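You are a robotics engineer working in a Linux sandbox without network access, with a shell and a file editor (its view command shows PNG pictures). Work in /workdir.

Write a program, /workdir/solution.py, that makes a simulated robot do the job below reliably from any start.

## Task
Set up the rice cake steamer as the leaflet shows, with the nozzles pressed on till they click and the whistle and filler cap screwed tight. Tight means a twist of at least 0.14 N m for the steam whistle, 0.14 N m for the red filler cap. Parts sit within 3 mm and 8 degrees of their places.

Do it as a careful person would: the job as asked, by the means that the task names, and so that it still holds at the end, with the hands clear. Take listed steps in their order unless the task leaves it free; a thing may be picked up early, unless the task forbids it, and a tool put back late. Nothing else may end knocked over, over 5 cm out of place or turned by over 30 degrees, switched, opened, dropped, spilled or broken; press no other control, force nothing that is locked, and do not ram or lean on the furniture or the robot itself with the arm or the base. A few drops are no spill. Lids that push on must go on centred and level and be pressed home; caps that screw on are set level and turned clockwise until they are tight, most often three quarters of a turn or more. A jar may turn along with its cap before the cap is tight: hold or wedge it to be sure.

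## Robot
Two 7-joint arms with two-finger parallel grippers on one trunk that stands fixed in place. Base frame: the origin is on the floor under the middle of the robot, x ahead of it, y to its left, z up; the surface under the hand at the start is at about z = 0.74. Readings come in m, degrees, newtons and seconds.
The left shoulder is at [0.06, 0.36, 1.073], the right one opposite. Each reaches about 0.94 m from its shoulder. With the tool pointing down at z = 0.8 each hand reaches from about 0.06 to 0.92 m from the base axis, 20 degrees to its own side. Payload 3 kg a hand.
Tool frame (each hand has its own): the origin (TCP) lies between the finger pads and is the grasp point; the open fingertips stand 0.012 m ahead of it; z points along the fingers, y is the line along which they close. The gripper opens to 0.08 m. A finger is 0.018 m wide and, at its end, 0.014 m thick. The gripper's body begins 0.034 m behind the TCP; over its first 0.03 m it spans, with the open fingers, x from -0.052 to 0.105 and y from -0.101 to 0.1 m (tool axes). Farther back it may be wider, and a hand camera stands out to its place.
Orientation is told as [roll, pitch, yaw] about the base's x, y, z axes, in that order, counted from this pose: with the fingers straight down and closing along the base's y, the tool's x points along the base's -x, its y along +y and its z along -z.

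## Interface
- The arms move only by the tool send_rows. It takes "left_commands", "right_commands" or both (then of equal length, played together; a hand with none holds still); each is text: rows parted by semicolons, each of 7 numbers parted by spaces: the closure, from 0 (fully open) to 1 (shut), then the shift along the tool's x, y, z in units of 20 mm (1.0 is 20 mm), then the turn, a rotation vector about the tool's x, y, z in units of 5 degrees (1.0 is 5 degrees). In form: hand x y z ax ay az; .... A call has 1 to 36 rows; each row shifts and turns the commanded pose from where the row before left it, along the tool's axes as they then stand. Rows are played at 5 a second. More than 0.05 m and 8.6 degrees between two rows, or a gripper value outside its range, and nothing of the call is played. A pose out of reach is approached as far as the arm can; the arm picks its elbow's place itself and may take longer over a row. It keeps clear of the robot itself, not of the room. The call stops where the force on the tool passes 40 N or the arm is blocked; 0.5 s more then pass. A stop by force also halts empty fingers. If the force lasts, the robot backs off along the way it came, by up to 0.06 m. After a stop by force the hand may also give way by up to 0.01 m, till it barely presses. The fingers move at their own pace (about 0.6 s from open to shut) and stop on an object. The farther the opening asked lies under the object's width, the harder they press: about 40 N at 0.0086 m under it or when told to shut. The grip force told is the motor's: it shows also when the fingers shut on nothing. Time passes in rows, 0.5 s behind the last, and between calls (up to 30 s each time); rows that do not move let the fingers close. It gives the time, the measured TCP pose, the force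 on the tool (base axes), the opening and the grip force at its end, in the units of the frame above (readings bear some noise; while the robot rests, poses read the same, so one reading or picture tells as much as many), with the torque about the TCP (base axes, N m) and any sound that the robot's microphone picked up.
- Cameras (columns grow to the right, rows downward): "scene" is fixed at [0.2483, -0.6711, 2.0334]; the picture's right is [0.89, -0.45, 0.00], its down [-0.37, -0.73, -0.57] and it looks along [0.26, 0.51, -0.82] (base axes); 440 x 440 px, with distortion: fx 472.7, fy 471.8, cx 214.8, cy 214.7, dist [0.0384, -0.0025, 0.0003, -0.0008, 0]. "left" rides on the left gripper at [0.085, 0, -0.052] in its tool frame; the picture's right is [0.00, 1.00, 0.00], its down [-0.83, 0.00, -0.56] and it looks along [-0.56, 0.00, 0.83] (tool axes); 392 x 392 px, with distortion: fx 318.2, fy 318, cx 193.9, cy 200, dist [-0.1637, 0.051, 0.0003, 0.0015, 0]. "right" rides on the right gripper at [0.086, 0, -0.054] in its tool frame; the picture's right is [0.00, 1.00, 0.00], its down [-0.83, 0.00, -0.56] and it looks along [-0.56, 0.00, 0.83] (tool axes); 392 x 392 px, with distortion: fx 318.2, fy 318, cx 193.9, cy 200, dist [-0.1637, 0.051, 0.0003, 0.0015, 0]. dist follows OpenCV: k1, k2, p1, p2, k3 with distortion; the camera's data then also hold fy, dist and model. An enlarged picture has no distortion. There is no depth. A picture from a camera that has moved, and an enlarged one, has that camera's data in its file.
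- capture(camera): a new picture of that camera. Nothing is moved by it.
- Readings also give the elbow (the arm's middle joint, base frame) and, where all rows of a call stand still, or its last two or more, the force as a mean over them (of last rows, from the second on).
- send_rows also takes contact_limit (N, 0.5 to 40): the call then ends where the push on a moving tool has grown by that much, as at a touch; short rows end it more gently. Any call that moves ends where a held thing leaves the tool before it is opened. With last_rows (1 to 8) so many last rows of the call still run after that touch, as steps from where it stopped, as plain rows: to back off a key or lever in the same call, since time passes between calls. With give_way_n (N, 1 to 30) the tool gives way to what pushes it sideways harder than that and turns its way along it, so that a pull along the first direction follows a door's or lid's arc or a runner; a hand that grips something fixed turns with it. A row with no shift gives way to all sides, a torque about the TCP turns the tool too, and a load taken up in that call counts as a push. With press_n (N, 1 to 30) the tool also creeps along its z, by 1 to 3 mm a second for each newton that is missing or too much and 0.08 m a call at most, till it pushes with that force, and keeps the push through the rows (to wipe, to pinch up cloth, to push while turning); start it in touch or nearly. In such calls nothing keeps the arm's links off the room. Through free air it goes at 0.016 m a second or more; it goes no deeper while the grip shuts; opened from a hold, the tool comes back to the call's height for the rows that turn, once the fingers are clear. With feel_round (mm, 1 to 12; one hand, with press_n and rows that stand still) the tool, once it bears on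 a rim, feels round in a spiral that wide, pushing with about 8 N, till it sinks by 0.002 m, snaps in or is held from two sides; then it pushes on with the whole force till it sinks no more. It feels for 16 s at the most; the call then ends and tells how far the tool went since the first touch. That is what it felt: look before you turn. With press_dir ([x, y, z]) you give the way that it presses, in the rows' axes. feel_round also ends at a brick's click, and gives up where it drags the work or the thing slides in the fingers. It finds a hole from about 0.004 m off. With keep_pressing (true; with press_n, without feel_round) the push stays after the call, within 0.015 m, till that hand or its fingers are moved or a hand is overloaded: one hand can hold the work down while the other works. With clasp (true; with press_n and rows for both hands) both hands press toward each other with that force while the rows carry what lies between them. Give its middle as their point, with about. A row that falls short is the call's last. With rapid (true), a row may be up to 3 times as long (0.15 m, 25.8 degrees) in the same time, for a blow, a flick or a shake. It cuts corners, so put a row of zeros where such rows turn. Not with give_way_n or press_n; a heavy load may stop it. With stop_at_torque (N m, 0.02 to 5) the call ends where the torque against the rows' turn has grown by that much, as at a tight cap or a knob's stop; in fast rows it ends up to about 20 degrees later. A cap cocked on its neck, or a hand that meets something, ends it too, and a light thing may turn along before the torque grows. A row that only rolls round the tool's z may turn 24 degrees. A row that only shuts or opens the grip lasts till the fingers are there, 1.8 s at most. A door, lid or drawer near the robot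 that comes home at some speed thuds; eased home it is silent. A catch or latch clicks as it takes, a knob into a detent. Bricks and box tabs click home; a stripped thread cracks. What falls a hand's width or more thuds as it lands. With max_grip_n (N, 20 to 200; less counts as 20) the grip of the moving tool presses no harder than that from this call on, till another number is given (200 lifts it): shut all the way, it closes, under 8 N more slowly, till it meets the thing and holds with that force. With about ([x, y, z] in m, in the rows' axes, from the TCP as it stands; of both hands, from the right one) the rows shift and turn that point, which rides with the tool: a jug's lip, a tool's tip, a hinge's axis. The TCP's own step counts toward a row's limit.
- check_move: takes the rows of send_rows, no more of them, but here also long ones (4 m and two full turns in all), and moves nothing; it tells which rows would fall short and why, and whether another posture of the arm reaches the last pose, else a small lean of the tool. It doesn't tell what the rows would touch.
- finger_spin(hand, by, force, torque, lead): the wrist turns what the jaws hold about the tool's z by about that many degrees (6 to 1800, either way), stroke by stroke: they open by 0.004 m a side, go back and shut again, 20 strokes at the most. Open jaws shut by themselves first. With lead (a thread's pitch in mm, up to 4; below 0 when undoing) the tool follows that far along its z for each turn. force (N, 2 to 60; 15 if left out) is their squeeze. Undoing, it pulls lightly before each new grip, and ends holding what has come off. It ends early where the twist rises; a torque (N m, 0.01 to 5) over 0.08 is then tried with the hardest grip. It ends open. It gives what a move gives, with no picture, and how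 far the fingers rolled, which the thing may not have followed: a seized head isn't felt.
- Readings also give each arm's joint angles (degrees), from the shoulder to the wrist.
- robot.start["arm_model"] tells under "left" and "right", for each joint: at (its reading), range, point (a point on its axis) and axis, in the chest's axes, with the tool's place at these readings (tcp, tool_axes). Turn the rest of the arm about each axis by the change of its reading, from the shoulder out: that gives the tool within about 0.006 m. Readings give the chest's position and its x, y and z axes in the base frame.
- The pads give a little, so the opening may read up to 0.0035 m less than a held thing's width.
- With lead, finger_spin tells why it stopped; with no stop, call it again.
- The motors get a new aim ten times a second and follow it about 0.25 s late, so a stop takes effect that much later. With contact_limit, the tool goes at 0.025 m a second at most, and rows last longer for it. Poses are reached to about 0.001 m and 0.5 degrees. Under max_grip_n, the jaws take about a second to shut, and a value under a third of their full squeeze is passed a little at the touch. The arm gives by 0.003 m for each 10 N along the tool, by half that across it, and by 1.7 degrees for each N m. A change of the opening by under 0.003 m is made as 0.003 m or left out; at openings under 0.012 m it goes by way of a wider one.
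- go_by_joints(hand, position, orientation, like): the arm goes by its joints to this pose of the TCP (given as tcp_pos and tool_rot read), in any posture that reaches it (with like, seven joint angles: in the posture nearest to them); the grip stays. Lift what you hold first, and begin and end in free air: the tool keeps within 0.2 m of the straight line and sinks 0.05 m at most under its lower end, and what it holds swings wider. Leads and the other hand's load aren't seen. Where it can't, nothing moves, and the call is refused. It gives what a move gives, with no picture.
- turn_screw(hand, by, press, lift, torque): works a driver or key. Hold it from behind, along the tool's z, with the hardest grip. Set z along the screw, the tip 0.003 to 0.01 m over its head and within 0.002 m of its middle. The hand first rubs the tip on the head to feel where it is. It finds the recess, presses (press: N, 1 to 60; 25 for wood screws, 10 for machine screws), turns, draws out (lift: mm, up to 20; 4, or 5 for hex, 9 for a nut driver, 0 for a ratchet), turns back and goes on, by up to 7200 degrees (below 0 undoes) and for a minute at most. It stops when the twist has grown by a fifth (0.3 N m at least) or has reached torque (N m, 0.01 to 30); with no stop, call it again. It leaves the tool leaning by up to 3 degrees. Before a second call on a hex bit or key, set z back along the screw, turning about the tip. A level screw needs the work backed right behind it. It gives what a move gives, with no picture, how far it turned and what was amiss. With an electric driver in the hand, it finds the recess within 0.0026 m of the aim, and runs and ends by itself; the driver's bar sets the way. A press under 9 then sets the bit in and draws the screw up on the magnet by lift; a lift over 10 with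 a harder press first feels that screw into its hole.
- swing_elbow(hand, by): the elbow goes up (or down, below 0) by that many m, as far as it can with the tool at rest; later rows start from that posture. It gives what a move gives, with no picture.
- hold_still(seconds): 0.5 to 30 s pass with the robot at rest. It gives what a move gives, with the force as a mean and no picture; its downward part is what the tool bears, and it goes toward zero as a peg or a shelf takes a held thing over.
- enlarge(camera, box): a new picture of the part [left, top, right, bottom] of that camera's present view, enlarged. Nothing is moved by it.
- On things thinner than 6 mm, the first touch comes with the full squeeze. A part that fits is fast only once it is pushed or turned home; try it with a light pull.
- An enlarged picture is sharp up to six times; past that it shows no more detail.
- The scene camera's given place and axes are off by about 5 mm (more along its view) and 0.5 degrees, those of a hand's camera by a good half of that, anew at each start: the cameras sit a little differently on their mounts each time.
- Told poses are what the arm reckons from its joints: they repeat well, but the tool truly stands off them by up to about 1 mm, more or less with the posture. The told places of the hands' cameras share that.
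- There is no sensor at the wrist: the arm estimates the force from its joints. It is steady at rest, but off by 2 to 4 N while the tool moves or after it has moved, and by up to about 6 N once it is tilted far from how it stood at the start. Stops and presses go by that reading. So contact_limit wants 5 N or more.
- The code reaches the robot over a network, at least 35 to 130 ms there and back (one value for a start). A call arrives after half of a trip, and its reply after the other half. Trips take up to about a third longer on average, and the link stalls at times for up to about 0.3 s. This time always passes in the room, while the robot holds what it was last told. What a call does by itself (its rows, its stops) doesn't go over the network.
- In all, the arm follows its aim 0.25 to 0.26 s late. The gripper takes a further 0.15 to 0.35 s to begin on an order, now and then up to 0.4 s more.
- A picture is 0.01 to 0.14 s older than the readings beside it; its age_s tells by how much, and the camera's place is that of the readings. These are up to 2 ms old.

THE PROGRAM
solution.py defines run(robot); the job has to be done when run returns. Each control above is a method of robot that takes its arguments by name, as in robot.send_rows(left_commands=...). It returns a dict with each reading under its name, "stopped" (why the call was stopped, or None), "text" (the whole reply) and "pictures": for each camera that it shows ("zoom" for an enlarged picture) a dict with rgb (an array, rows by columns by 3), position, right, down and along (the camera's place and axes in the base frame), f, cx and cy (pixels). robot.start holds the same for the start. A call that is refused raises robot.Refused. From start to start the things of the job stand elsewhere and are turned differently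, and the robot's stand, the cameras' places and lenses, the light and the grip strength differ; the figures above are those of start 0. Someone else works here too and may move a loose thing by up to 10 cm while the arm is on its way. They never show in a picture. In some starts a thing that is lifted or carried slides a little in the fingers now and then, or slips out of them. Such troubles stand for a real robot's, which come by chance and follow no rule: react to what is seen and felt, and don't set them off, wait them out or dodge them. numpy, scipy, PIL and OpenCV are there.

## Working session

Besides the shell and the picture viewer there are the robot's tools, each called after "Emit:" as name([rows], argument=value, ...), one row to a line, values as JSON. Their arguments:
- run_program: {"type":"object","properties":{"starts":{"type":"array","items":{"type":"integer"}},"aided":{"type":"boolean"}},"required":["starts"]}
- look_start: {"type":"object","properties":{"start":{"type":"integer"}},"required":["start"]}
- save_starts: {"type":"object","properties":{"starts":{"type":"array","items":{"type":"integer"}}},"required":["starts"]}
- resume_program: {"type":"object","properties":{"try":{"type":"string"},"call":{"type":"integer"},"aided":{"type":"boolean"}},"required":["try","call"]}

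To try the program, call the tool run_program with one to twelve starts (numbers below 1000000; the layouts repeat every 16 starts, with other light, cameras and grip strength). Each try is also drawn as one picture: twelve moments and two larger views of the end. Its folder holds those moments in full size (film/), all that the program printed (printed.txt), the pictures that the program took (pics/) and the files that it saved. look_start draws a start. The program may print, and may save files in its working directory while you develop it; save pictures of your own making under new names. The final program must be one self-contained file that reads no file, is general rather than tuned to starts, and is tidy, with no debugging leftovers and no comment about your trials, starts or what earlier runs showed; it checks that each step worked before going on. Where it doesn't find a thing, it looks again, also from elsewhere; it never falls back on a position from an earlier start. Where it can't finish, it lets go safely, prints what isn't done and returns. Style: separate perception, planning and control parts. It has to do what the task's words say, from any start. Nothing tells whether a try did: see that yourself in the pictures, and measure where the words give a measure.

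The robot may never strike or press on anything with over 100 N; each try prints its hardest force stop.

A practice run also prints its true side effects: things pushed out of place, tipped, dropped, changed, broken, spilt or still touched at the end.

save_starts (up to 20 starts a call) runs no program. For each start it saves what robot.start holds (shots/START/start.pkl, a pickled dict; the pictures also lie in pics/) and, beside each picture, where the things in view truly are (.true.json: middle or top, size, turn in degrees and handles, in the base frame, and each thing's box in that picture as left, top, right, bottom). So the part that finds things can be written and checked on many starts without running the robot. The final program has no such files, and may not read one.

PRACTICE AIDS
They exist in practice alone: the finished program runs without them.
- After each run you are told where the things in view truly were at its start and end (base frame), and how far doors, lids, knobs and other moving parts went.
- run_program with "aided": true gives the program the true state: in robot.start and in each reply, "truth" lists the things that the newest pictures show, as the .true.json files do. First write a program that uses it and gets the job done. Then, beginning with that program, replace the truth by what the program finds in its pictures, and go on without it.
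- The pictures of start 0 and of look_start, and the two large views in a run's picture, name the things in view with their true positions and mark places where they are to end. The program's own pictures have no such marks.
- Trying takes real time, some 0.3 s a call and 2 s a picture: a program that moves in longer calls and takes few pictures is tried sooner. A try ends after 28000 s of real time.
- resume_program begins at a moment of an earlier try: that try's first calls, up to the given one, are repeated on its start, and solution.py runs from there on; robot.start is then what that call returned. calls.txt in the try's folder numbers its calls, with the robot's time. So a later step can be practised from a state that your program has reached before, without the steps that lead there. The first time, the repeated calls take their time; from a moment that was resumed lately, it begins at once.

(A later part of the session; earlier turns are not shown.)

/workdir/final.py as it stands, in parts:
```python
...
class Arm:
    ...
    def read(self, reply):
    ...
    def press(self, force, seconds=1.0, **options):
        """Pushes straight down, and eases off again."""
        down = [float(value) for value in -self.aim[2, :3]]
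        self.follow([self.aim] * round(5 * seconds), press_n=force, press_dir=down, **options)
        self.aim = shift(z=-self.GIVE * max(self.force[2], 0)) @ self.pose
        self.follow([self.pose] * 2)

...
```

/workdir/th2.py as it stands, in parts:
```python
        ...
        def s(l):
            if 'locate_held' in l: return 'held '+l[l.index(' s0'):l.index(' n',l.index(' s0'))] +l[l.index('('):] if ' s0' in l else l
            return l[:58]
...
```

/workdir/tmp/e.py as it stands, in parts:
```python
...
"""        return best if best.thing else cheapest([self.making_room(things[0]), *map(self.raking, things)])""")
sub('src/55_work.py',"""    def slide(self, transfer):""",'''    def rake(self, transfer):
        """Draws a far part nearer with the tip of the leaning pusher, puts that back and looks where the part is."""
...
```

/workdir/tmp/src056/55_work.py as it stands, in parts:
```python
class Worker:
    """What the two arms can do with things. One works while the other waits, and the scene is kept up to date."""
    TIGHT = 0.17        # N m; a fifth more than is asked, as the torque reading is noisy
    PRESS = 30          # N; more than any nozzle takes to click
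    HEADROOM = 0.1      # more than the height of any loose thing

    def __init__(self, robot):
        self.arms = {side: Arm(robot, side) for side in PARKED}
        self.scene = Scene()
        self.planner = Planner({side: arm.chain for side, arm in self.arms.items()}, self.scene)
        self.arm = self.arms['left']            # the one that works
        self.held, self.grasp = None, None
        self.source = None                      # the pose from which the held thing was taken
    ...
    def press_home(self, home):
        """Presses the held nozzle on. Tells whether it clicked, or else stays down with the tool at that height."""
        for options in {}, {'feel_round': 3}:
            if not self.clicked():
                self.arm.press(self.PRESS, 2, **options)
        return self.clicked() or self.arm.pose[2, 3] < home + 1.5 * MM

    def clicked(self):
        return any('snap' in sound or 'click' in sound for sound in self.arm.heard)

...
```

```bash
cd /workdir; ls dev; cat dev/trace.py; cat build.py; cat src/50_arm.py
```

```text
__pycache__
arrange.py
arrange2.py
base.py
e1.py
e2.py
e3.py
meas.py
miss.py
off.py
once.py
probe60.py
putback.py
rec.py
rough.py
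trace.py
two.py
upto.py
import pickle, time, os, sys
np.set_printoptions(precision=2,suppress=True,linewidth=200)
_LOG=open('log.txt','w'); CALLS=[0]; NV=[0]; TRUTH={}; NOW=[0]; J={}
def log(*a): print(*a,file=_LOG,flush=True)
def fmt(p): return '[%.1f %.1f %.1f]'%tuple(np.asarray(p)[:3]*1e3)
def dfmt(a,b):
    d=difference(a,b); return fmt(d)+'(%.1f %.1f %.1f)'%tuple(np.degrees(d[3:]))
def short(t): return t.replace('the force on the tool changed by as much as was asked','touch').replace("; the commanded pose now lies on the row's line, as far along as the tool got",'').replace('stopped in ','').replace(' (left hand)','').replace(' (right hand)','')
class Spy:
    def __init__(s,r): s.r=r; s.start=r.start; s.Refused=r.Refused
    def __getattr__(s,n):
        f=getattr(s.r,n)
        def g(**k):
            try: r=f(**k)
            except s.Refused as e: log('  REFUSED',n,e); raise
            CALLS[0]+=1; NOW[0]=r.get('time',NOW[0])
            if n=='finger_spin' and 'fingers rolled' not in r:
                log('KEYS',list(r)); r['fingers rolled']=float(r['text'].split('fingers rolled:')[1].split()[0])
            if 'truth' in r: TRUTH['last']=r['truth']
            if n not in('enlarge','capture'):
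                h=k.get('hand') or ('left' if 'left_commands' in k else 'right'); rows=k.get(h+'_commands','').count(';')+1
                extra=[l for l in r['text'].split('\n') if l.strip() and not l.startswith(('time','left_','right_','chest','left joints','right joints','stopped')) and 'stops so far' not in l]
                log('  #%d t%.0f %s %s n%d'%(CALLS[0],r['time'],n[:4],h[0],rows),*('%s=%s'%(a,b) for a,b in k.items() if 'commands' not in a and a not in('hand','press_dir','max_grip_n','position','orientation','like')),fmt(r[h+'_tcp_pos']),r[h+'_tool_rot'],'F',r[h+'_wrist_force'],'w%.1f/%.0f'%(r[h+'_gripper_width']*1e3,r[h+'_gripper_force']),'STOP:'+short(r['stopped']) if r['stopped'] else '',*extra,*(('from',J.get(h),'to',np.int32(r[h+'_joint angles']),fmt(k['position'])) if 'like' in k else ())); J[h]=np.int32(r[h+'_joint angles'])
            return r
        return g
def keep(name,view,**extra):
    d=dict(png=cv2.imencode('.png',view.rgb[:,:,::-1])[1],f=view.focal,cx=view.centre[0]+.5,cy=view.centre[1]+.5,camera=view.camera,blockers=[(s.boxes/MM,p) for s,p in view.blockers[:1]],**extra)
    pickle.dump(d,open(name+'.pkl','wb'))
os.makedirs('v',exist_ok=True)
_view=Arm.view
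def view(self,picture):
    v=_view(self,picture); NV[0]+=1; v.n=NV[0]; keep('v/%d'%v.n,v,tool=self.pose,truth=TRUTH.get('last')); return v
Arm.view=view
FITS=open('fits.pkl','wb'); KK={k.name:k for k in (*BIG_THINGS,*PARTS)}; SH={id(k.shape):k.name for k in KK.values()}
def _wrap(name):
    f=globals()[name]
    def g(thing,views,*a,**k):
        fit=f(thing,views,*a,**k); vs=[v.n for v in (views if isinstance(views,list) else [views])]
        others=a[1] if name=='locate_held' else a[0]
        pickle.dump(dict(fn=name,kind=thing.kind.name,guess=thing.pose,pose=fit.pose,views=vs,support=fit.support,caller=sys._getframe(1).f_code.co_name,others=[(SH[id(s)],p) for s,p in others if id(s) in SH]),FITS); FITS.flush()
        m=shift(*thing.kind.shape.middle); T=inverse(a[0]) if name=='locate_held' else np.eye(4)
        if sys._getframe(1).f_code.co_name!='refresh' or fit.support<.65: log('   ',name,thing.kind.name,vs,'s%.2f n%d'%(fit.support,fit.count),dfmt(T@fit.pose@m,T@thing.pose@m))
        return fit
    globals()[name]=g
_wrap('locate'); _wrap('locate_held')
def save_state(job,tag=''):
    s=job.scene; w=job.worker; st=dict(table=s.table,things=[(t.kind.name,t.pose) for t in s.things],mounted=[(k.name,k.seats.index(seat),s.things.index(t),t in s.fast) for (k,seat),t in s.mounted.items()],slid=s.slid,side=w.arm.side,
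        arms={h:{k:v for k,v in a.__dict__.items() if k not in('robot','chain')} for h,a in w.arms.items()})
    pickle.dump(st,open('v/state_%d.pkl'%CALLS[0],'wb')); log('STATE',CALLS[0],tag,'cpu %.0f'%time.process_time(),'real %.0f'%(time.time()-T0))
T0=time.time()
def _hook(cls,name,before=None,after=None):
    f=getattr(cls,name)
    def g(self,*a,**k):
        if before: before(self,*a,**k)
        try: r=f(self,*a,**k)
        except Trouble as e:
            if name in('do','review','set_down'): log('TROUBLE',name,e)
            raise
        if after: after(self,r,*a,**k)
        return r
    setattr(cls,name,g)
def tdesc(t): return '%s %s t%.0f'%(t.kind.name,fmt(t.middle),tilt_of(t.pose))
_hook(Job,'do',lambda j,k,s:save_state(j,'%s %d'%(k.name,k.seats.index(s))))
_hook(Job,'take_stock',lambda j,**k:save_state(j,'stock'))
_hook(Job,'choose',None,lambda j,t,*a:log('PLAN',tdesc(t.thing),t.ending,t.grasp.side,'lean%.0f op%.0f c%.1f/%.1f'%(180-tilt_of(t.grasp.tool),t.grasp.opening*1e3,t.grasp.cost,t.cost)))
_hook(Scene,'refresh',None,lambda s,r,v:r and log('GONE',v.n,[tdesc(t) for t in r]))
_ls=is_seated
def is_seated(thing,view,others):
    fits=[]; fe=fit_edges
    globals()['fit_edges']=lambda *a,**k:fits.append(fe(*a,**k)) or fits[-1]
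    try: r=_ls(thing,view,others)
    finally: globals()['fit_edges']=fe
    fit=max(fits,key=lambda f:f.support); m=shift(*thing.kind.shape.middle); who=sys._getframe(1).f_code.co_name; ok=bool(r)
    pickle.dump(dict(fn='seated',kind=thing.kind.name,guess=thing.pose,pose=fit.pose,views=[view.n],support=fit.support,caller=who+'-+'[ok],others=[(SH[id(s)],p) for s,p in others if id(s) in SH]),FITS); FITS.flush()
    log('    seated',who,ok,thing.kind.name,[view.n],'s%.2f n%d'%(fit.support,fit.count),dfmt(fit.pose@m,thing.pose@m)); return r
_ir=is_reversed
def is_reversed(t,v):
    r=_ir(t,v)
    if r: log('REVERSED',tdesc(t),v.n)
    return r
_hook(Worker,'review',None,lambda w,r:r or log('REVIEW changed',[(k.name,k.seats.index(s)) for k,s in w.scene.mounted]))
OLD=[]
def _surveyed(s,r,views):
    log('SURVEY',views[0].n,views[-1].n,'missing',[k.name for k in s.missing()],'changed',[tdesc(t) for t in s.things if OLD and not any(k is t.kind and length(m-t.middle)<.006 for k,m in OLD)])
    pickle.dump([(t.kind.name,t.pose) for t in s.things],open('v/survey_%d.pkl'%views[0].n,'wb'))
_hook(Scene,'survey',lambda s,v:OLD.__setitem__(slice(None),[(t.kind,t.middle) for t in s.things]),_surveyed)
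_hook(Worker,'insert',None,lambda w,r,g:log('INSERT',w.held.kind.name,r,dfmt(w.arm.pose@w.grasp.hold,g),'lean%.0f'%(180-tilt_of(w.arm.pose))))
_hook(Arm,'twist',None,lambda a,r,*x,**k:log('TWIST',np.array(r),'mean %.2f'%np.mean(r[-5:])))
_st=stitched
def stitched(tiles):
    d=max(angle_between(np.array(t[k]),np.array(tiles[-1][k])) for t in tiles for k in('along','right')); p=max(length(np.subtract(t['position'],tiles[-1]['position'])) for t in tiles)
    if d>.12 or p>.001: log('DRIFT',NV[0]+1,'%.2f deg %.2f mm'%(d,p*1e3))
    return _st(tiles)
def open_job(robot):
    spy=Spy(robot); st=None
    if robot.start.get('time',1)>0 and open('/workdir/tmp/resume.txt').read().startswith('shots'):
        folder,call=open('/workdir/tmp/resume.txt').read().split(); spy.start=pickle.load(open(f'/workdir/{folder}/start.pkl','rb')); CALLS[0]=int(call)
        pickle.dump(spy.start,open('v/start.pkl','wb')); job=Job(spy)
        for h,a in job.worker.arms.items(): a.read(robot.start); a.aim=a.pose; a.opening=a.width
        return job
    if robot.start.get('time',1)>0:
        folder,call,*more=open('/workdir/tmp/resume.txt').read().split(); spy.start=pickle.load(open(f'/workdir/runs/{folder}/v/start.pkl','rb')); st=pickle.load(open(f'/workdir/runs/{folder}/v/state_{call}.pkl','rb')); CALLS[0]=int(call)
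    pickle.dump(spy.start,open('v/start.pkl','wb')); job=Job(spy)
    if st:
        s=job.scene; s.table=st['table']; s.things=[Thing(KK[n],p) for n,p in st['things']]; s.mounted={(KK[n],KK[n].seats[j]):s.things[i] for n,j,i,f in st['mounted']}; s.fast={s.things[i] for n,j,i,f in st['mounted'] if f}; s.slid=st.get('slid',s.slid)
        for h,a in job.worker.arms.items():
            if 'arms' in st: a.__dict__.update(st['arms'][h])
            else: a.read(robot.start); a.aim=a.pose; a.opening=a.width
        job.worker.arm=job.worker.arms[st['side']]
        if not more: job.take_stock=lambda **k:job.__dict__.pop('take_stock')
    return job
def run(robot):
    cv2.setNumThreads(1); job=open_job(robot); job.run(); job.report(); save_state(job,'end')
    import resource; log('RSS',resource.getrusage(resource.RUSAGE_SELF).ru_maxrss//1024)
"""build.py [dev modules...]: joins src/*.py into solution.py; dev modules are appended for practice runs."""
import glob,sys
text='\n\n'.join(open(f).read() for f in sorted(glob.glob('/workdir/src/*.py')))
open('/workdir/final.py','w').write(text)
for m in sys.argv[1:]: text+='\n\n'+open(f'/workdir/dev/{m}.py').read()
open('/workdir/solution.py','w').write(text); compile(text,'solution.py','exec'); print(len(text.split('\n')),'lines')
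# ======================================================================================================
# Control
# ======================================================================================================

class Trouble(Exception):
    """A step has not worked out as it was planned."""


class Replan(Trouble):
    """What was seen or felt at close range calls for another grasp."""


class Arm:
    """One arm with its gripper and its camera."""
    GIVE = 0.4 * MM     # how far the tool stays behind its aim for each newton that it pushes with

    def __init__(self, robot, side):
        self.robot, self.side = robot, side
        self.chain = Chain(robot.start, side)
        self.mount = NOMINAL_MOUNT
        self.heard = set()              # the sounds since this was last cleared
        self.read(robot.start)
        self.aim = self.pose            # the commanded pose, from which the next row starts
        self.opening = FULL_OPENING     # the commanded opening

    def read(self, reply):
        self.pose = shift(*reply[f'{self.side}_tcp_pos'])
        self.pose[:3, :3] = Rotation.from_euler('xyz', reply[f'{self.side}_tool_rot'], degrees=True).as_matrix()
        self.pose = self.pose @ FINGERS_DOWN
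        self.width = reply[f'{self.side}_gripper_width']
        self.force = np.array(reply[f'{self.side}_wrist_force'])
        self.moment = np.array(reply[f'{self.side}_moment'])
        self.roll = reply[f'{self.side}_joint angles'][6]
        self.stopped, self.text = reply['stopped'], reply['text']
        self.heard.update(line for line in self.text.splitlines() if line.startswith('heard'))
        if self.stopped:
            self.aim = self.pose

    def follow(self, poses, **options):
        """Plays one row for each pose. Tells whether they all ran without a stop."""
        for first in range(0, len(poses), 36):
            rows = []
            for pose in poses[first:first + 36]:
                step = difference(inverse(self.aim) @ pose, np.eye(4))
                rows.append([1 - self.opening / FULL_OPENING, *step[:3] / 0.02, *np.degrees(step[3:]) / 5])
                self.aim = pose
            text = '; '.join(' '.join(f'{value:.5f}' for value in row) for row in rows)
            self.read(self.robot.send_rows(**{f'{self.side}_commands': text}, **options))
            if self.stopped or 'leant on something' in self.text:
                return False
            if 'out of reach' not in self.text:
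                error = difference(self.pose, self.aim)
                self.aim = nudged(self.aim, error * np.clip(1 - 0.5 * MM / (length(error[:3]) + 1e-9), 0.25, 1))
        return True

    def travel(self, poses):
        """Goes through free air."""
        if poses and not self.follow([*poses, poses[-1]]):
            raise Trouble(f'the {self.side} arm did not get through ({self.stopped or "it touched something"})')
        if not np.allclose(difference(self.pose, self.aim), 0, atol=[8 * MM] * 3 + [0.08] * 3):
            raise Trouble(f'the {self.side} arm does not reach where it was sent')

    def go(self, pose, step=0.03):
        self.travel(self.chain.between(self.aim, pose, step))

    def feel(self, pose, limit=8, step=5 * MM):
        """Goes slowly and stops at a touch. Tells whether the tool got to the pose."""
        return self.follow([*self.chain.between(self.aim, pose, step, 3), pose], contact_limit=limit)

    def press(self, force, seconds=1.0, **options):
        """Pushes straight down, and eases off again."""
        down = [float(value) for value in -self.aim[2, :3]]
        self.follow([self.aim] * round(5 * seconds), press_n=force, press_dir=down, **options)
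        self.aim = shift(z=-self.GIVE * max(self.force[2], 0)) @ self.pose
        self.follow([self.pose] * 2)

    def straighten(self):
        """Brings the elbow back up, from where long moves let it wander, and lets the arm come to rest."""
        like = self.chain.postures(self.aim[None])[0][0]
        if np.isfinite(like).all():
            orientation = Rotation.from_matrix((self.aim @ FINGERS_DOWN)[:3, :3]).as_euler('xyz', degrees=True)
            with contextlib.suppress(self.robot.Refused):
                self.read(self.robot.go_by_joints(hand=self.side, position=self.aim[:3, 3].tolist(),
                                                  orientation=orientation.tolist(), like=like.tolist()))
                self.follow([self.aim])

    def set_jaws(self, opening, **options):
        self.opening = min(opening, FULL_OPENING)
        aim = self.aim
        self.follow([aim, aim], **options)
        self.aim = aim

    def shut(self, force=200):
        self.set_jaws(0, max_grip_n=force)

    def twist(self, steps, enough=np.inf):
        """Rolls the tool clockwise in small steps. Gives the torque (N m) against each of them."""
        torques = []
        while len(torques) < steps and not (len(torques) > 3 and np.mean(torques[-4:]) > enough):
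            self.follow([self.aim @ turn(Z, 2.5)] * 2)
            torques.append(self.moment[2])
        return torques

    def spin(self, degrees, **options):
        """Turns what is between the fingers, stroke by stroke, and leaves the wrist with room to roll either way.

        Gives how far the fingers rolled, and whether the twist stopped them.
        """
        reply = self.robot.finger_spin(hand=self.side, by=degrees, **options)
        self.read(reply)
        self.aim = self.pose
        self.set_jaws(self.width + PLAY * (reply[f'{self.side}_gripper_force'] > 2))
        off_middle = self.roll - (self.chain.low[6] + self.chain.high[6]) / 2
        back = self.chain.sense * (off_middle - np.clip(off_middle, -90, 90))
        self.travel([self.aim @ turn(Z, angle) for angle in np.linspace(0, back, 2 + int(abs(back) / 8))])
        return abs(reply['fingers rolled']), 'twist' in (reply['stopped'] or '')

    def picture(self, box):
        box = [float(value) for value in np.clip(box, 0, PICTURE_SIZE)]
        return self.robot.enlarge(camera=self.side, box=box)['pictures']['zoom']

    def view(self, picture):
        return View(picture, self.pose @ self.mount, [(Shape(boxes=finger_boxes(self.width)), self.pose)])

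    def look_around(self):
        """The camera's whole view, at twice its plain sharpness."""
        halves = ((0, PICTURE_SIZE / 2 + 4), (PICTURE_SIZE / 2 - 4, PICTURE_SIZE))
        return self.view(stitched([self.picture((left, top, right, bottom))
                                   for left, right in halves for top, bottom in halves]))

    def look_at(self, *bodies, margin=12 * MM):
        """An enlarged view of the (shape, pose) bodies."""
        lens = self.robot.start['pictures'][self.side]
        back = inverse(self.pose @ self.mount)
        local = np.vstack([transform(back @ pose, shape.corners) for shape, pose in bodies])
        depths = np.maximum(local[:, 2:], 0.03)
        slopes = np.clip(np.vstack([local[:, :2] - margin, local[:, :2] + margin]) / np.tile(depths, (2, 1)), -0.7, 0.7)
        pixels = (lens['cx'], lens['cy']) + lens['f'] * slopes * (1 + lens['dist'][0] * slopes ** 2)
        half = np.clip(np.ptp(pixels, axis=0).max() / 2, PICTURE_SIZE / 12, PICTURE_SIZE / 2)
        middle = np.clip((pixels.min(0) + pixels.max(0)) / 2, half, PICTURE_SIZE - half)
        return self.view(self.picture([*middle - half, *middle + half]))

    def calibrate(self):
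        """Measures how the camera sits on the hand. Tells whether that worked."""
        self.set_jaws(FULL_OPENING)
        mount = camera_mount([self.picture(box) for box in PAD_BOXES], self.width)
        if mount is not None:
            self.mount = mount
        return mount is not None
```

```bash
cd /workdir; python3 build.py trace; echo "shots/153 0" > tmp/resume.txt
```

```text
2519 lines
```

Emit:
save_starts(starts=[150,152,153])

```text
shots/150: start.pkl, pics/000_scene.true.json, pics/000_right.true.json, pics/000_left.true.json
shots/152: start.pkl, pics/000_scene.true.json, pics/000_right.true.json, pics/000_left.true.json
shots/153: start.pkl, pics/000_scene.true.json, pics/000_right.true.json, pics/000_left.true.json
```

Emit:
resume_program(try="057_start153", call=0)

```text
refused: call: 1 to 734 in that try
```

```bash
cd /workdir; echo "shots/153 1" > tmp/resume.txt
```

```text
(no output)
```

Emit:
resume_program(try="057_start153", call=1)

```text
start 153: the program ran to its end; ended at 1006 s after 732 calls; force stops 0; side effects: none; picture: runs/059_start153/film.png
truly, at the start (base frame, m): steamer boiler middle [0.556, 0.111, 0.782], turned -175.0 degrees; steamer lid middle [0.738, 0.423, 0.76], turned 76.0 degrees; cake strainer middle [0.587, -0.452, 0.748], turned 12.0 degrees; bamboo mould middle [0.519, -0.339, 0.776], turned 168.0 degrees; cake strainer middle [0.602, -0.166, 0.748], turned -77.0 degrees; bamboo mould middle [0.844, -0.397, 0.776], turned -7.0 degrees; cake strainer middle [0.771, -0.244, 0.748], turned -40.0 degrees; bamboo mould middle [0.339, -0.121, 0.776], turned 39.0 degrees; cake strainer middle [0.683, -0.426, 0.748], turned -165.0 degrees; bamboo mould middle [0.817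, -0.314, 0.776], turned -108.0 degrees; cake pusher middle [0.665, -0.36, 0.803], turned -101.0 degrees; steam nozzle middle [0.589, 0.346, 0.749], turned 135.0 degrees; steam nozzle middle [0.432, 0.44, 0.749], turned -51.0 degrees; steam nozzle middle [0.515, 0.341, 0.749], turned 5.0 degrees; steam whistle middle [0.482, -0.06, 0.75], turned 48.0 degrees; red filler cap middle [0.758, -0.08, 0.747], turned 166.0 degrees
truly, at the end (base frame, m): steamer boiler middle [0.556, 0.111, 0.782], turned -175.0 degrees; steamer lid middle [0.556, 0.112, 0.837], turned -175.0 degrees; bamboo mould middle [0.524, 0.14, 0.868], turned -158.0 degrees; bamboo mould middle [0.464, 0.136, 0.869], turned -76.0 degrees; bamboo mould middle [0.643, 0.152, 0.868], turned 135.0 degrees; bamboo mould middle [0.584, 0.147, 0.868], turned 166.0 degrees; cake pusher middle [0.451, 0.066, 0.887], turned -84.0 degrees; steam nozzle middle [0.643, 0.152, 0.837], turned 124.0 degrees; steam nozzle middle [0.464, 0.135, 0.838], turned 154.0 degrees; steam nozzle middle [0.523, 0.141, 0.837], turned -91.0 degrees; steam nozzle middle [0.583, 0.146, 0.837], turned -20.0 degrees; steam whistle middle [0.504, 0.073, 0.858], turned -56.0 degrees; red filler cap middle [0.649, 0.087, 0.835], turned -148.0 degrees
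Trouble with the filler cap: the filler cap is not where it was.
The steamer is set up.
```

```bash
cd /workdir; python3 build.py; cat runs/059_start153/log.txt | grep -oE "STOP:.*" | sed -E 's/[0-9]+(\.[0-9]+)?/N/g' | cut -c1-110 | sort | uniq -c; echo; grep -hoE "STOP:.*" runs/04[0-9]*/log.txt | sed -E 's/[0-9]+(\.[0-9]+)?/N/g' | cut -c1-90 | sort | uniq -c | sort -rn | head -20; grep -E "TWIST|heard" runs/059_start153/log.txt | cut -c1-200 | tail -20
```

```text
2403 lines
     17 STOP:row N: touch
      2 STOP:the twist at the wrist rose to the torque asked for fingers rolled: N strokes: N

    401 STOP:row N: touch
     45 STOP:the twist at the wrist rose to the torque asked for fingers rolled: N strokes: N
     11 STOP:row N: the held thing left the tool; the commanded pose is now the measured one
      8 STOP:row N: it sank and bears again, or is held from two sides; the commanded pose is now 
      5 STOP:row N: the force on the tool passed its limit at N N (the readings are from after the
TWIST [0.03 0.02 0.01 0.03] mean 0.02
TWIST [0.3  0.36 0.44 0.36] mean 0.36
TWIST [ 0.01  0.   -0.01  0.  ] mean 0.00
TWIST [0.17 0.23 0.17 0.16 0.23 0.36 0.38] mean 0.26
  #379 t539 send l n10 press_n=30 [645.0 149.7 845.2] [0.0, -0.2, -25.4] F [-13.6, 3.9, 29.9] w26.3/40  heard: snap
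  #407 t573 send l n10 press_n=30 [584.8 145.4 845.3] [0.1, -0.1, -85.3] F [-9.8, 1.5, 31.6] w26.3/40  heard: snap
  #435 t608 send l n10 press_n=30 [525.2 139.4 845.0] [0.1, -0.1, -54.8] F [-10.2, 1.6, 26.9] w26.3/41  heard: snap
  #463 t643 send l n10 press_n=30 [465.7 134.6 846.4] [0.0, -7.0, 170.5] F [-7.9, 2.8, 28.1] w25.6/40  heard: snap
```

```bash
cd /workdir; grep -B3 -A2 -E "passed its limit" runs/04[0-9]*/log.txt | cut -c1-290; echo; grep -c "passed its limit" runs/0[23]*/log.txt | grep -v ":0" | wc -l; grep -hE "passed its limit" runs/0[23]*/log.txt | cut -c1-170
```

```text
runs/040_start112/log.txt-  #459 t655 send l n8 contact_limit=6 [446.8 210.1 851.4] [-0.1, -0.6, -92.3] F [1.4, 1.6, -1.9] w26.2/41 STOP:row 4: touch
runs/040_start112/log.txt-INSERT nozzle True [-0.1 0.1 6.0](-0.2 -0.0 -0.1) lean1
runs/040_start112/log.txt-  #460 t658 send l n10 press_n=30 [446.8 210.0 844.6] [-0.1, -0.2, -92.4] F [-11.0, 4.9, 29.3] w26.3/40  heard: snap
runs/040_start112/log.txt:  #461 t658 send l n2 [446.5 210.0 844.6] [0.0, -0.2, -92.4] F [0.2, -1.1, -3.2] w26.3/40 STOP:row 2: the force on the tool passed its limit at 40 N (the readings are from after the stop); the commanded pose is now the measured one
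runs/040_start112/log.txt-  #462 t660 send l n2 [446.4 210.1 844.6] [0.0, -0.2, -92.4] F [-0.7, 0.4, -3.2] w36.3/0 
runs/040_start112/log.txt-  #463 t661 send l n5 [446.0 209.7 904.3] [-0.1, -0.2, -92.4] F [0.2, -0.5, -3.3] w36.3/0 
--
runs/042_start118/log.txt-  #356 t578 send l n7 contact_limit=6 [409.8 58.3 850.8] [0.0, 0.3, 147.9] F [0.5, 1.8, -1.2] w26.3/36 STOP:row 4: touch
runs/042_start118/log.txt-INSERT nozzle True [0.4 0.2 6.6](-0.1 -0.2 0.1) lean0
runs/042_start118/log.txt-  #357 t581 send l n10 press_n=30 [410.3 58.1 844.5] [0.0, 0.4, 147.6] F [-7.2, 6.1, 27.5] w26.3/36  heard: snap
runs/042_start118/log.txt:  #358 t582 send l n2 [409.9 58.2 844.5] [0.0, 0.3, 147.6] F [-1.2, 2.0, 0.0] w26.3/36 STOP:row 2: the force on the tool passed its limit at 40 N (the readings are from after the stop); the commanded pose is now the measured one
runs/042_start118/log.txt-  #359 t583 send l n2 [409.9 58.2 844.5] [0.0, 0.3, 147.6] F [-0.8, 1.8, -2.1] w36.3/0 
runs/042_start118/log.txt-  #360 t585 send l n5 [409.8 58.5 904.3] [0.0, 0.3, 147.6] F [0.6, 1.1, -3.6] w36.3/0 
--
runs/048_start111/log.txt-  #1344 t1957 go_b l n1 [494.6 74.4 1007.9] [-0.2, 0.1, -146.0] F [0.0, -0.5, -1.0] w80.1/0  from [  22    0   11  128    0   51 -112] to [  22    0   11  128    0   51 -112] [494.5 74.1 1008.2]
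runs/048_start111/log.txt-  #1345 t1958 send l n1 [494.6 74.4 1007.9] [-0.2, 0.1, -146.0] F [0.0, -0.5, -1.0] w80.1/0 
runs/048_start111/log.txt-PLAN pusher [482.1 35.5 835.8] t88 set down left lean27 op50 c24.0/42.9
runs/048_start111/log.txt:  #1350 t1962 send l n6 [494.5 74.0 919.1] [8.3, 26.2, -143.9] F [-3.7, -2.3, 4.9] w80.1/0 STOP:row 6: the force on the tool passed its limit at 51 N (the readings are from after the stop); the commanded pose is now the measured one
runs/048_start111/log.txt:TROUBLE do the left arm did not get through (stopped in row 6 (left hand): the force on the tool passed its limit at 51 N (the readings are from after the stop); the commanded pose is now the measured one)
runs/048_start111/log.txt-  #1351 t1964 send l n5 [494.9 74.5 977.7] [8.6, 26.1, -143.8] F [-1.2, -1.2, -0.8] w80.1/0 
runs/048_start111/log.txt-STATE 1351 stock cpu 237 real 2559
--
runs/048_start111/log.txt-  #1563 t2178 go_b l n1 [495.5 74.4 1009.3] [0.1, 0.0, -146.0] F [-2.3, 0.3, 1.4] w80.1/0  from [  22    0   11  128    0   51 -112] to [  22    0   11  128    0   51 -112] [495.1 74.5 1009.2]
runs/048_start111/log.txt-  #1564 t2178 send l n1 [495.5 74.4 1009.3] [0.1, 0.0, -146.0] F [-2.4, 0.2, 1.3] w80.1/0 
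runs/048_start111/log.txt-PLAN pusher [482.1 35.2 835.9] t88 set down left lean27 op50 c25.5/44.4
runs/048_start111/log.txt:  #1569 t2182 send l n6 [495.1 73.3 919.5] [8.5, 25.7, -143.9] F [-2.7, -3.6, 3.0] w79.8/0 STOP:row 6: the force on the tool passed its limit at 53 N (the readings are from after the stop); the commanded pose is now the measured one
runs/048_start111/log.txt:TROUBLE do the left arm did not get through (stopped in row 6 (left hand): the force on the tool passed its limit at 53 N (the readings are from after the stop); the commanded pose is now the measured one)
runs/048_start111/log.txt-  #1570 t2184 send l n5 [494.0 74.1 979.0] [8.7, 25.5, -143.8] F [-1.4, -2.5, -1.2] w80.1/0 
runs/048_start111/log.txt-STATE 1570 stock cpu 282 real 2829
--
runs/048_start99/log.txt-  #532 t832 send l n7 contact_limit=6 [439.6 234.7 851.1] [0.1, 0.3, 11.9] F [0.8, 1.3, -3.3] w25.8/36 STOP:row 4: touch
runs/048_start99/log.txt-INSERT nozzle True [-0.7 0.1 6.0](-0.1 0.1 0.0) lean0
runs/048_start99/log.txt-  #533 t834 send l n10 press_n=30 [440.2 234.9 844.5] [0.0, 0.0, 12.0] F [-10.0, 5.9, 30.0] w25.8/36  heard: snap
runs/048_start99/log.txt:  #534 t835 send l n2 [440.0 234.8 844.6] [0.0, 0.0, 12.0] F [1.8, -0.3, 0.2] w25.8/36 STOP:row 2: the force on the tool passed its limit at 40 N (the readings are from after the stop); the commanded pose is now the measured one
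runs/048_start99/log.txt-  #535 t837 send l n2 [440.0 234.9 844.6] [0.0, 0.0, 12.0] F [1.2, 1.0, 0.3] w35.8/0 
runs/048_start99/log.txt-  #536 t838 send l n5 [439.5 234.9 904.3] [0.0, 0.0, 12.0] F [0.1, 1.3, -0.3] w35.8/0 

3
  #552 t851 send l n2 [484.3 178.1 846.2] [0.0, -14.8, -86.1] F [1.3, 0.3, 0.3] w26.3/45 STOP:row 2: the force on the tool passed its limit at 40 N (the readings are from
  #381 t632 send l n10 press_n=30 [691.8 91.7 844.6] [0.0, -0.1, -29.8] F [-0.7, 1.1, 1.6] w26.5/44 STOP:row 4: the force on the tool passed its limit at 40 N (the readin
  #106 t124 send l n17 [622.9 124.4 815.3] [-2.1, -8.7, -29.3] F [2.8, -0.7, 1.3] w0.0/26 STOP:row 17: the force on the tool passed its limit at 112 N (the readings are f
```

```bash
cd /workdir; cat dev/upto.py; grep STATE runs/059_start153/log.txt | head -12; python3 - <<'E'
p='src/55_work.py'; s=open(p).read()
a="""    PRESS = 30          # N; more than any nozzle takes to click
"""
b="""    PUSH = 22           # N; what a nozzle is first pressed on with
    HARD_PUSH = 30      # N; more than any nozzle takes to click
"""
assert a in s; s=s.replace(a,b)
a="""        for options in {}, {'feel_round': 3}:
            if not self.clicked():
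                self.arm.press(self.PRESS, 2, **options)
"""
b="""        for force, options in (self.PUSH, {}), (self.HARD_PUSH, {}), (self.HARD_PUSH, {'feel_round': 3}):
            if not self.clicked():
                self.arm.press(force, 2, **options)
"""
assert a in s; s=s.replace(a,b); open(p,'w').write(s)
E
grep -n "PRESS\b" src/*.py; python3 build.py trace; echo "shots/152 1" > tmp/resume.txt
```

```text
_ns=Job.next_step
def _next(self):
    s=_ns(self)
    if s and s[0] is KK[open('/workdir/tmp/upto.txt').read().strip()]: raise SystemExit
    return s
Job.next_step=_next
_run=run
def run(robot):
    try: _run(robot)
    except SystemExit: pass
STATE 1 stock cpu 0 real 3
STATE 59 lid 0 cpu 11 real 56
STATE 116 filler cap 0 cpu 17 real 126
STATE 134 stock cpu 18 real 148
STATE 203 filler cap 0 cpu 29 real 220
STATE 258 whistle 0 cpu 32 real 370
STATE 349 nozzle 0 cpu 42 real 604
STATE 382 nozzle 1 cpu 45 real 668
STATE 410 nozzle 2 cpu 48 real 717
STATE 438 nozzle 3 cpu 51 real 775
STATE 466 strainer 0 cpu 53 real 832
STATE 495 strainer 1 cpu 57 real 887
2520 lines
```

Emit:
resume_program(try="057_start152", call=1)

```text
start 152: the program ran to its end; ended at 32 s after 102 calls; force stops 0; side effects: none; picture: runs/060_start152/film.png
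truly, at the start (base frame, m): steamer boiler middle [0.634, 0.158, 0.782], turned -88.0 degrees; steamer lid middle [0.683, 0.53, 0.76], turned -91.0 degrees; cake strainer middle [0.711, -0.273, 0.748], turned -47.0 degrees; bamboo mould middle [0.539, -0.037, 0.776], turned -29.0 degrees; cake strainer middle [0.858, -0.097, 0.748], turned -141.0 degrees; bamboo mould middle [0.795, 0.155, 0.776], turned -23.0 degrees; cake strainer middle [0.639, -0.313, 0.748], turned 159.0 degrees; bamboo mould middle [0.528, -0.182, 0.776], turned -164.0 degrees; cake strainer middle [0.807, -0.108, 0.748], turned 27.0 degrees; bamboo mould middle [0.434, -0.234, 0.776], turned -78.0 degrees; cake pusher middle [0.663, -0.243, 0.803], turned -93.0 degrees; steam nozzle middle [0.507, 0.062, 0.749], turned -100.0 degrees; steam nozzle middle [0.548, 0.391, 0.749], turned 127.0 degrees; steam nozzle middle [0.518, 0.135, 0.749], turned 69.0 degrees; steam nozzle middle [0.404, 0.216, 0.749], turned 82.0 degrees; steam whistle middle [0.765, -0.107, 0.75], turned 72.0 degrees
truly, at the end (base frame, m): steamer boiler middle [0.634, 0.158, 0.782], turned -88.0 degrees; steamer lid middle [0.683, 0.53, 0.76], turned -91.0 degrees; cake strainer middle [0.711, -0.273, 0.748], turned -47.0 degrees; bamboo mould middle [0.539, -0.037, 0.776], turned -29.0 degrees; cake strainer middle [0.858, -0.097, 0.748], turned -141.0 degrees; bamboo mould middle [0.795, 0.155, 0.776], turned -23.0 degrees; cake strainer middle [0.639, -0.313, 0.748], turned 159.0 degrees; bamboo mould middle [0.528, -0.182, 0.776], turned -164.0 degrees; cake strainer middle [0.807, -0.108, 0.748], turned 27.0 degrees; bamboo mould middle [0.434, -0.234, 0.776], turned -78.0 degrees; cake pusher middle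 [0.663, -0.243, 0.803], turned -93.0 degrees; steam nozzle middle [0.507, 0.062, 0.749], turned -100.0 degrees; steam nozzle middle [0.548, 0.391, 0.749], turned 127.0 degrees; steam nozzle middle [0.518, 0.135, 0.749], turned 69.0 degrees; steam nozzle middle [0.404, 0.216, 0.749], turned 82.0 degrees; steam whistle middle [0.765, -0.107, 0.75], turned 72.0 degrees
Trouble with the lid: the steamer and what stands by it are not all to be seen.
Trouble with the lid: the steamer and what stands by it are not all to be seen.
Trouble with the lid: the steamer and what stands by it are not all to be seen.
Trouble with the lid: the steamer and what stands by it are not all to be seen.
Trouble with the lid: the steamer and what stands by it are not all to be seen.
Trouble with the lid: the steamer and what stands by it are not all to be seen.
Not done: lid (the steamer and what stands by it are not all to be seen).
Not done: filler cap (it was not got to).
Not done: whistle (it was not got to).
Not done: nozzle 1 (it was not got to).
Not done: nozzle 2 (it was not got to).
Not done: nozzle 3 (it was not got to).
Not done: nozzle 4 (it was not got to).
Not done: strainer 1 (it was not got to).
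Not done: strainer 2 (it was not got to).
Not done: strainer 3 (it was not got to).
Not done: strainer 4 (it was not got to).
Not done: mould 1 (it was not got to).
Not done: mould 2 (it was not got to).
Not done: mould 3 (it was not got to).
Not done: mould 4 (it was not got to).
Not done: pusher (it was not got to).
```

```bash
cd /workdir; python3 build.py; d=$(ls -d runs/*_start152 | tail -1); echo $d; grep -A1 -E "press_n=(22|30)" $d/log.txt | cut -c1-200; grep -E "^(TWIST|TROUBLE)|passed its" $d/log.txt | cut -c1-200
```

```text
2404 lines
runs/060_start152
TROUBLE do the steamer and what stands by it are not all to be seen
TROUBLE do the steamer and what stands by it are not all to be seen
TROUBLE do the steamer and what stands by it are not all to be seen
TROUBLE do the steamer and what stands by it are not all to be seen
TROUBLE do the steamer and what stands by it are not all to be seen
TROUBLE do the steamer and what stands by it are not all to be seen
```

```bash
cd /workdir; head -40 runs/060_start152/log.txt | cut -c1-260; echo; head -14 runs/059_start153/log.txt | cut -c1-200; cat tmp/resume.txt; cat runs/060_start152/calls.txt | head -12
```

```text
STATE 1 stock cpu 0 real 2
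  REFUSED send_rows -0.00125 is not a number from 0 to 1
  REFUSED send_rows -0.00125 is not a number from 0 to 1
  #2 t5 go_b l n1 [360.4 500.0 1229.8] [-0.3, 9.9, -0.3] F [1.5, 0.2, 0.0] w80.1/0  from None to [-24 -34   1 126  -2  96 -23] [360.0 500.0 1230.0]
  REFUSED send_rows -0.00125 is not a number from 0 to 1
  REFUSED send_rows -0.00125 is not a number from 0 to 1
  REFUSED send_rows -0.00125 is not a number from 0 to 1
  #3 t6 go_b l n1 [360.2 500.1 1229.7] [-0.3, 10.0, -0.2] F [1.6, 0.1, 0.0] w80.1/0  from [-24 -34   1 126  -2  96 -23] to [-24 -34   1 126  -3  96 -23] [360.0 500.0 1230.0]
  REFUSED send_rows -0.00125 is not a number from 0 to 1
  REFUSED send_rows -0.00125 is not a number from 0 to 1
  REFUSED send_rows -0.00125 is not a number from 0 to 1
  #4 t7 go_b l n1 [360.2 500.1 1229.7] [-0.3, 10.0, -0.2] F [1.6, 0.1, 0.0] w80.1/0  from [-24 -34   1 126  -3  96 -23] to [-24 -34   1 126  -3  96 -23] [360.0 500.0 1230.0]
  REFUSED send_rows -0.00125 is not a number from 0 to 1
STATE 4 lid 0 cpu 0 real 5
TROUBLE do the steamer and what stands by it are not all to be seen
  REFUSED send_rows -0.00125 is not a number from 0 to 1
  #5 t8 go_b l n1 [359.7 500.2 1289.9] [-0.3, 9.9, -0.2] F [1.0, 0.2, 0.5] w80.1/0  from [-24 -34   1 126  -3  96 -23] to [-24 -31   1 115  -3 105 -24] [360.0 500.0 1290.0]
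  REFUSED send_rows -0.00125 is not a number from 0 to 1
STATE 5 stock cpu 0 real 6
  REFUSED send_rows -0.00125 is not a number from 0 to 1
  REFUSED send_rows -0.00125 is not a number from 0 to 1
  #6 t9 go_b l n1 [359.8 500.5 1230.6] [-0.3, 10.0, -0.2] F [0.5, -0.8, 0.5] w80.1/0  from [-24 -31   1 115  -3 105 -24] to [-24 -34   0 126  -3  97 -23] [360.0 500.0 1230.0]
  REFUSED send_rows -0.00125 is not a number from 0 to 1
  REFUSED send_rows -0.00125 is not a number from 0 to 1
  REFUSED send_rows -0.00125 is not a number from 0 to 1
  #7 t10 go_b l n1 [359.8 500.4 1230.7] [-0.3, 10.0, -0.2] F [0.7, -0.7, 0.2] w80.1/0  from [-24 -34   0 126  -3  97 -23] to [-24 -34   0 126  -3  97 -23] [360.0 500.0 1230.0]
  REFUSED send_rows -0.00125 is not a number from 0 to 1
  REFUSED send_rows -0.00125 is not a number from 0 to 1
  REFUSED send_rows -0.00125 is not a number from 0 to 1
  #8 t11 go_b l n1 [359.8 500.5 1230.6] [-0.3, 10.0, -0.2] F [0.7, -0.7, 0.4] w80.1/0  from [-24 -34   0 126  -3  97 -23] to [-24 -34   0 126  -3  97 -23] [360.0 500.0 1230.0]
  REFUSED send_rows -0.00125 is not a number from 0 to 1
STATE 8 lid 0 cpu 0 real 9
TROUBLE do the steamer and what stands by it are not all to be seen
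  REFUSED send_rows -0.00125 is not a number from 0 to 1
  #9 t12 go_b l n1 [360.3 499.9 1290.4] [-0.3, 9.9, -0.2] F [1.0, 0.4, 0.1] w80.1/0  from [-24 -34   0 126  -3  97 -23] to [-23 -31   0 115  -3 105 -23] [360.0 500.0 1290.0]
  REFUSED send_rows -0.00125 is not a number from 0 to 1
STATE 9 stock cpu 1 real 10
  REFUSED send_rows -0.00125 is not a number from 0 to 1
  REFUSED send_rows -0.00125 is not a number from 0 to 1
  #10 t13 go_b l n1 [360.4 499.7 1230.0] [-0.2, 10.0, -0.2] F [0.5, -0.5, 0.5] w80.1/0  from [-23 -31   0 115  -3 105 -23] to [-23 -34   0 126  -3  97 -23] [360.0 500.0 1230.0]

STATE 1 stock cpu 0 real 3
  #2 t5 send l n2 [360.3 500.5 1170.1] [0.0, 10.1, -0.2] F [1.1, -1.2, -0.4] w79.9/0 
  #3 t6 go_b l n1 [360.2 499.6 1170.4] [0.2, 9.9, 0.2] F [-0.4, -0.8, -0.1] w79.9/0  from [ -1 -36 -16 135 -12  90 -13] to [-22 -35   0 136  -4  88 -21] [360.1 500.1 1170.0]
  #4 t7 send l n1 [360.1 499.6 1170.6] [0.3, 9.9, 0.2] F [-0.3, -1.1, -0.4] w79.9/0 
  #5 t10 send r n11 [359.5 -399.2 1170.3] [0.1, 9.8, -0.1] F [-0.4, 1.7, 1.4] w79.9/0 
  #6 t11 go_b r n1 [359.8 -398.9 1170.1] [0.1, 9.9, -0.1] F [1.8, 0.4, 1.8] w79.9/0  from [ -1 -40  -4 139  -3  91  -3] to [ -6 -40   0 139  -1  90  -6] [359.8 -399.6 1170.1]
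  #7 t11 send r n1 [359.8 -399.0 1170.2] [0.0, 9.9, -0.1] F [1.9, 0.2, 1.8] w79.9/0 
  #8 t14 send l n8 [479.6 239.8 1170.4] [-0.2, 30.2, 0.0] F [2.1, -1.8, -1.4] w79.9/0 
  #9 t14 send l n2 [479.5 240.0 1170.5] [-0.3, 30.2, 0.0] F [1.9, -1.6, -2.2] w79.9/0 
  #16 t17 send l n6 [669.7 220.2 1169.8] [-0.1, 15.2, -0.2] F [-0.8, -1.1, -1.0] w79.9/0 
  #21 t20 send l n9 [680.6 538.9 1169.8] [0.0, 14.8, -0.1] F [-1.0, -1.3, 0.4] w79.9/0 
  #26 t23 send l n6 [479.8 550.1 1170.0] [-0.1, 30.2, -0.2] F [0.0, -1.8, -1.4] w79.9/0 
  #31 t25 send l n4 [359.8 500.5 1169.6] [0.0, 10.1, 0.0] F [-0.4, -1.3, 0.2] w79.9/0 
  #32 t26 go_b l n1 [360.1 499.9 1170.5] [0.0, 10.1, 0.0] F [-0.2, -0.2, -0.1] w79.9/0  from [-31 -35   6 136   0  88 -26] to [-23 -35   0 136  -3  88 -22] [359.9 500.1 1169.9]
shots/152 1
1 3.5 s send_rows
2 4.9 s go_by_joints
3 5.8 s go_by_joints
4 6.8 s go_by_joints
5 7.9 s go_by_joints
6 9.1 s go_by_joints
7 10.0 s go_by_joints
8 10.9 s go_by_joints
9 12.1 s go_by_joints
10 13.3 s go_by_joints
11 14.2 s go_by_joints
12 15.1 s go_by_joints
```

```bash
cd /workdir; grep -nE "\.opening *(=|,.*=)[^=]" src/*.py; sed -i 's/a.opening=a.width/a.opening=min(a.width,FULL_OPENING)/' dev/trace.py; python3 build.py trace
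```

```text
src/50_arm.py:24:        self.opening = FULL_OPENING     # the commanded opening
src/50_arm.py:88:        self.opening = min(opening, FULL_OPENING)
src/55_work.py:56:                arm.opening = FULL_OPENING
src/55_work.py:79:        self.arms[side].opening = FULL_OPENING
src/55_work.py:106:        self.arm.opening = min(self.arm.opening, grasp.opening)
2520 lines
```

Emit:
resume_program(try="057_start152", call=1)

```text
start 152: the program ran to its end; ended at 1069 s after 667 calls; force stops 0; side effects: none; picture: runs/061_start152/film.png
truly, at the start (base frame, m): steamer boiler middle [0.634, 0.158, 0.782], turned -88.0 degrees; steamer lid middle [0.683, 0.53, 0.76], turned -91.0 degrees; cake strainer middle [0.711, -0.273, 0.748], turned -47.0 degrees; bamboo mould middle [0.539, -0.037, 0.776], turned -29.0 degrees; cake strainer middle [0.858, -0.097, 0.748], turned -141.0 degrees; bamboo mould middle [0.795, 0.155, 0.776], turned -23.0 degrees; cake strainer middle [0.639, -0.313, 0.748], turned 159.0 degrees; bamboo mould middle [0.528, -0.182, 0.776], turned -164.0 degrees; cake strainer middle [0.807, -0.108, 0.748], turned 27.0 degrees; bamboo mould middle [0.434, -0.234, 0.776], turned -78.0 degrees; cake pusher middle [0.663, -0.243, 0.803], turned -93.0 degrees; steam nozzle middle [0.507, 0.062, 0.749], turned -100.0 degrees; steam nozzle middle [0.548, 0.391, 0.749], turned 127.0 degrees; steam nozzle middle [0.518, 0.135, 0.749], turned 69.0 degrees; steam nozzle middle [0.404, 0.216, 0.749], turned 82.0 degrees; steam whistle middle [0.765, -0.107, 0.75], turned 72.0 degrees
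truly, at the end (base frame, m): steamer boiler middle [0.634, 0.158, 0.782], turned -88.0 degrees; steamer lid middle [0.635, 0.159, 0.837], turned -88.0 degrees; bamboo mould middle [0.601, 0.249, 0.868], turned 82.0 degrees; cake strainer middle [0.606, 0.069, 0.848], turned -79.0 degrees; bamboo mould middle [0.605, 0.128, 0.868], turned -90.0 degrees; bamboo mould middle [0.603, 0.188, 0.868], turned 32.0 degrees; cake strainer middle [0.602, 0.188, 0.849], turned 163.0 degrees; bamboo mould middle [0.607, 0.069, 0.868], turned -103.0 degrees; cake pusher middle [0.675, 0.053, 0.887], turned 31.0 degrees; steam nozzle middle [0.604, 0.128, 0.837], turned -48.0 degrees; steam nozzle middle [0.6, 0.248, 0.837], turned 85.0 degrees; steam nozzle middle [0.606, 0.068, 0.838], turned 165.0 degrees; steam nozzle middle [0.602, 0.188, 0.838], turned 118.0 degrees; steam whistle middle [0.671, 0.106, 0.858], turned 108.0 degrees; red filler cap middle [0.665, 0.25, 0.835], turned -64.0 degrees
The steamer is set up.
```

```bash
cd /workdir; python3 build.py; d=$(ls -d runs/*_start152 | tail -1); echo $d; grep -A1 -E "press_n=(22|30)" $d/log.txt | cut -c1-200; grep -E "^(TWIST|TROUBLE)|passed its" $d/log.txt | cut -c1-200
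```

```text
2404 lines
runs/061_start152
  #310 t568 send l n10 press_n=22 [600.7 247.3 846.4] [0.0, 0.3, -163.8] F [-6.7, 2.7, 21.4] w26.2/37 
  #311 t569 send l n2 [600.6 247.4 846.3] [0.1, 0.1, -163.9] F [2.6, 1.4, 2.1] w26.2/37 
  #312 t571 send l n10 press_n=30 [600.5 247.3 844.6] [0.1, 0.1, -163.9] F [-7.9, 2.9, 27.2] w26.2/37  heard: snap
  #313 t572 send l n2 [600.4 247.4 844.6] [0.0, 0.1, -163.9] F [-0.4, 0.6, 5.0] w26.2/37 
--
  #343 t620 send r n10 press_n=22 [602.0 187.8 844.3] [0.3, 0.9, -163.3] F [-6.4, -6.0, 19.9] w26.0/37  heard: snap
  #344 t621 send r n2 [602.0 187.7 844.3] [0.3, 0.7, -163.1] F [-1.9, -0.9, 7.8] w26.0/37 
--
  #371 t662 send r n10 press_n=22 [604.2 128.2 845.5] [0.0, -8.7, 31.2] F [-6.7, -5.3, 19.9] w26.0/37  heard: snap
  #372 t663 send r n2 [604.2 128.2 845.5] [0.0, -8.7, 31.5] F [-2.9, -0.1, 7.1] w25.7/37 
--
  #399 t703 send r n10 press_n=22 [606.0 67.8 847.2] [-0.4, -16.5, 91.8] F [-7.0, -5.8, 20.6] w25.7/37  heard: snap
  #400 t704 send r n2 [606.1 67.7 847.2] [-0.4, -16.4, 91.7] F [-2.0, -2.3, 6.9] w25.7/37 
TWIST [-0.17 -0.1  -0.15 -0.11] mean -0.13
TWIST [0.06 0.09 0.03 0.04 0.09 0.05 0.4  0.25] mean 0.17
TWIST [-0.05 -0.21  0.02 -0.05] mean -0.07
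TWIST [0.23 0.16 0.25 0.08 0.08 0.18 0.09 0.21 0.13 0.18 0.1  0.31] mean 0.19
```

```bash
cd /workdir; export OMP_NUM_THREADS=1 OPENBLAS_NUM_THREADS=1; python3 build.py; grep -nE "open\(|pickle|truth|/workdir" solution.py; awk 'length>120' solution.py; python3 -c "import solution; print('imports ok')"; diff tmp/clean_056.py solution.py; cp solution.py tmp/clean_062.py; ls runs | tail -3
```

```text
2404 lines
imports ok
1879c1879,1880
<     PRESS = 30          # N; more than any nozzle takes to click
---
>     PUSH = 22           # N; what a nozzle is first pressed on with
>     HARD_PUSH = 30      # N; more than any nozzle takes to click
2174c2175
<         for options in {}, {'feel_round': 3}:
---
>         for force, options in (self.PUSH, {}), (self.HARD_PUSH, {}), (self.HARD_PUSH, {'feel_round': 3}):
2176c2177
<                 self.arm.press(self.PRESS, 2, **options)
---
>                 self.arm.press(force, 2, **options)
059_start153
060_start152
061_start152
```

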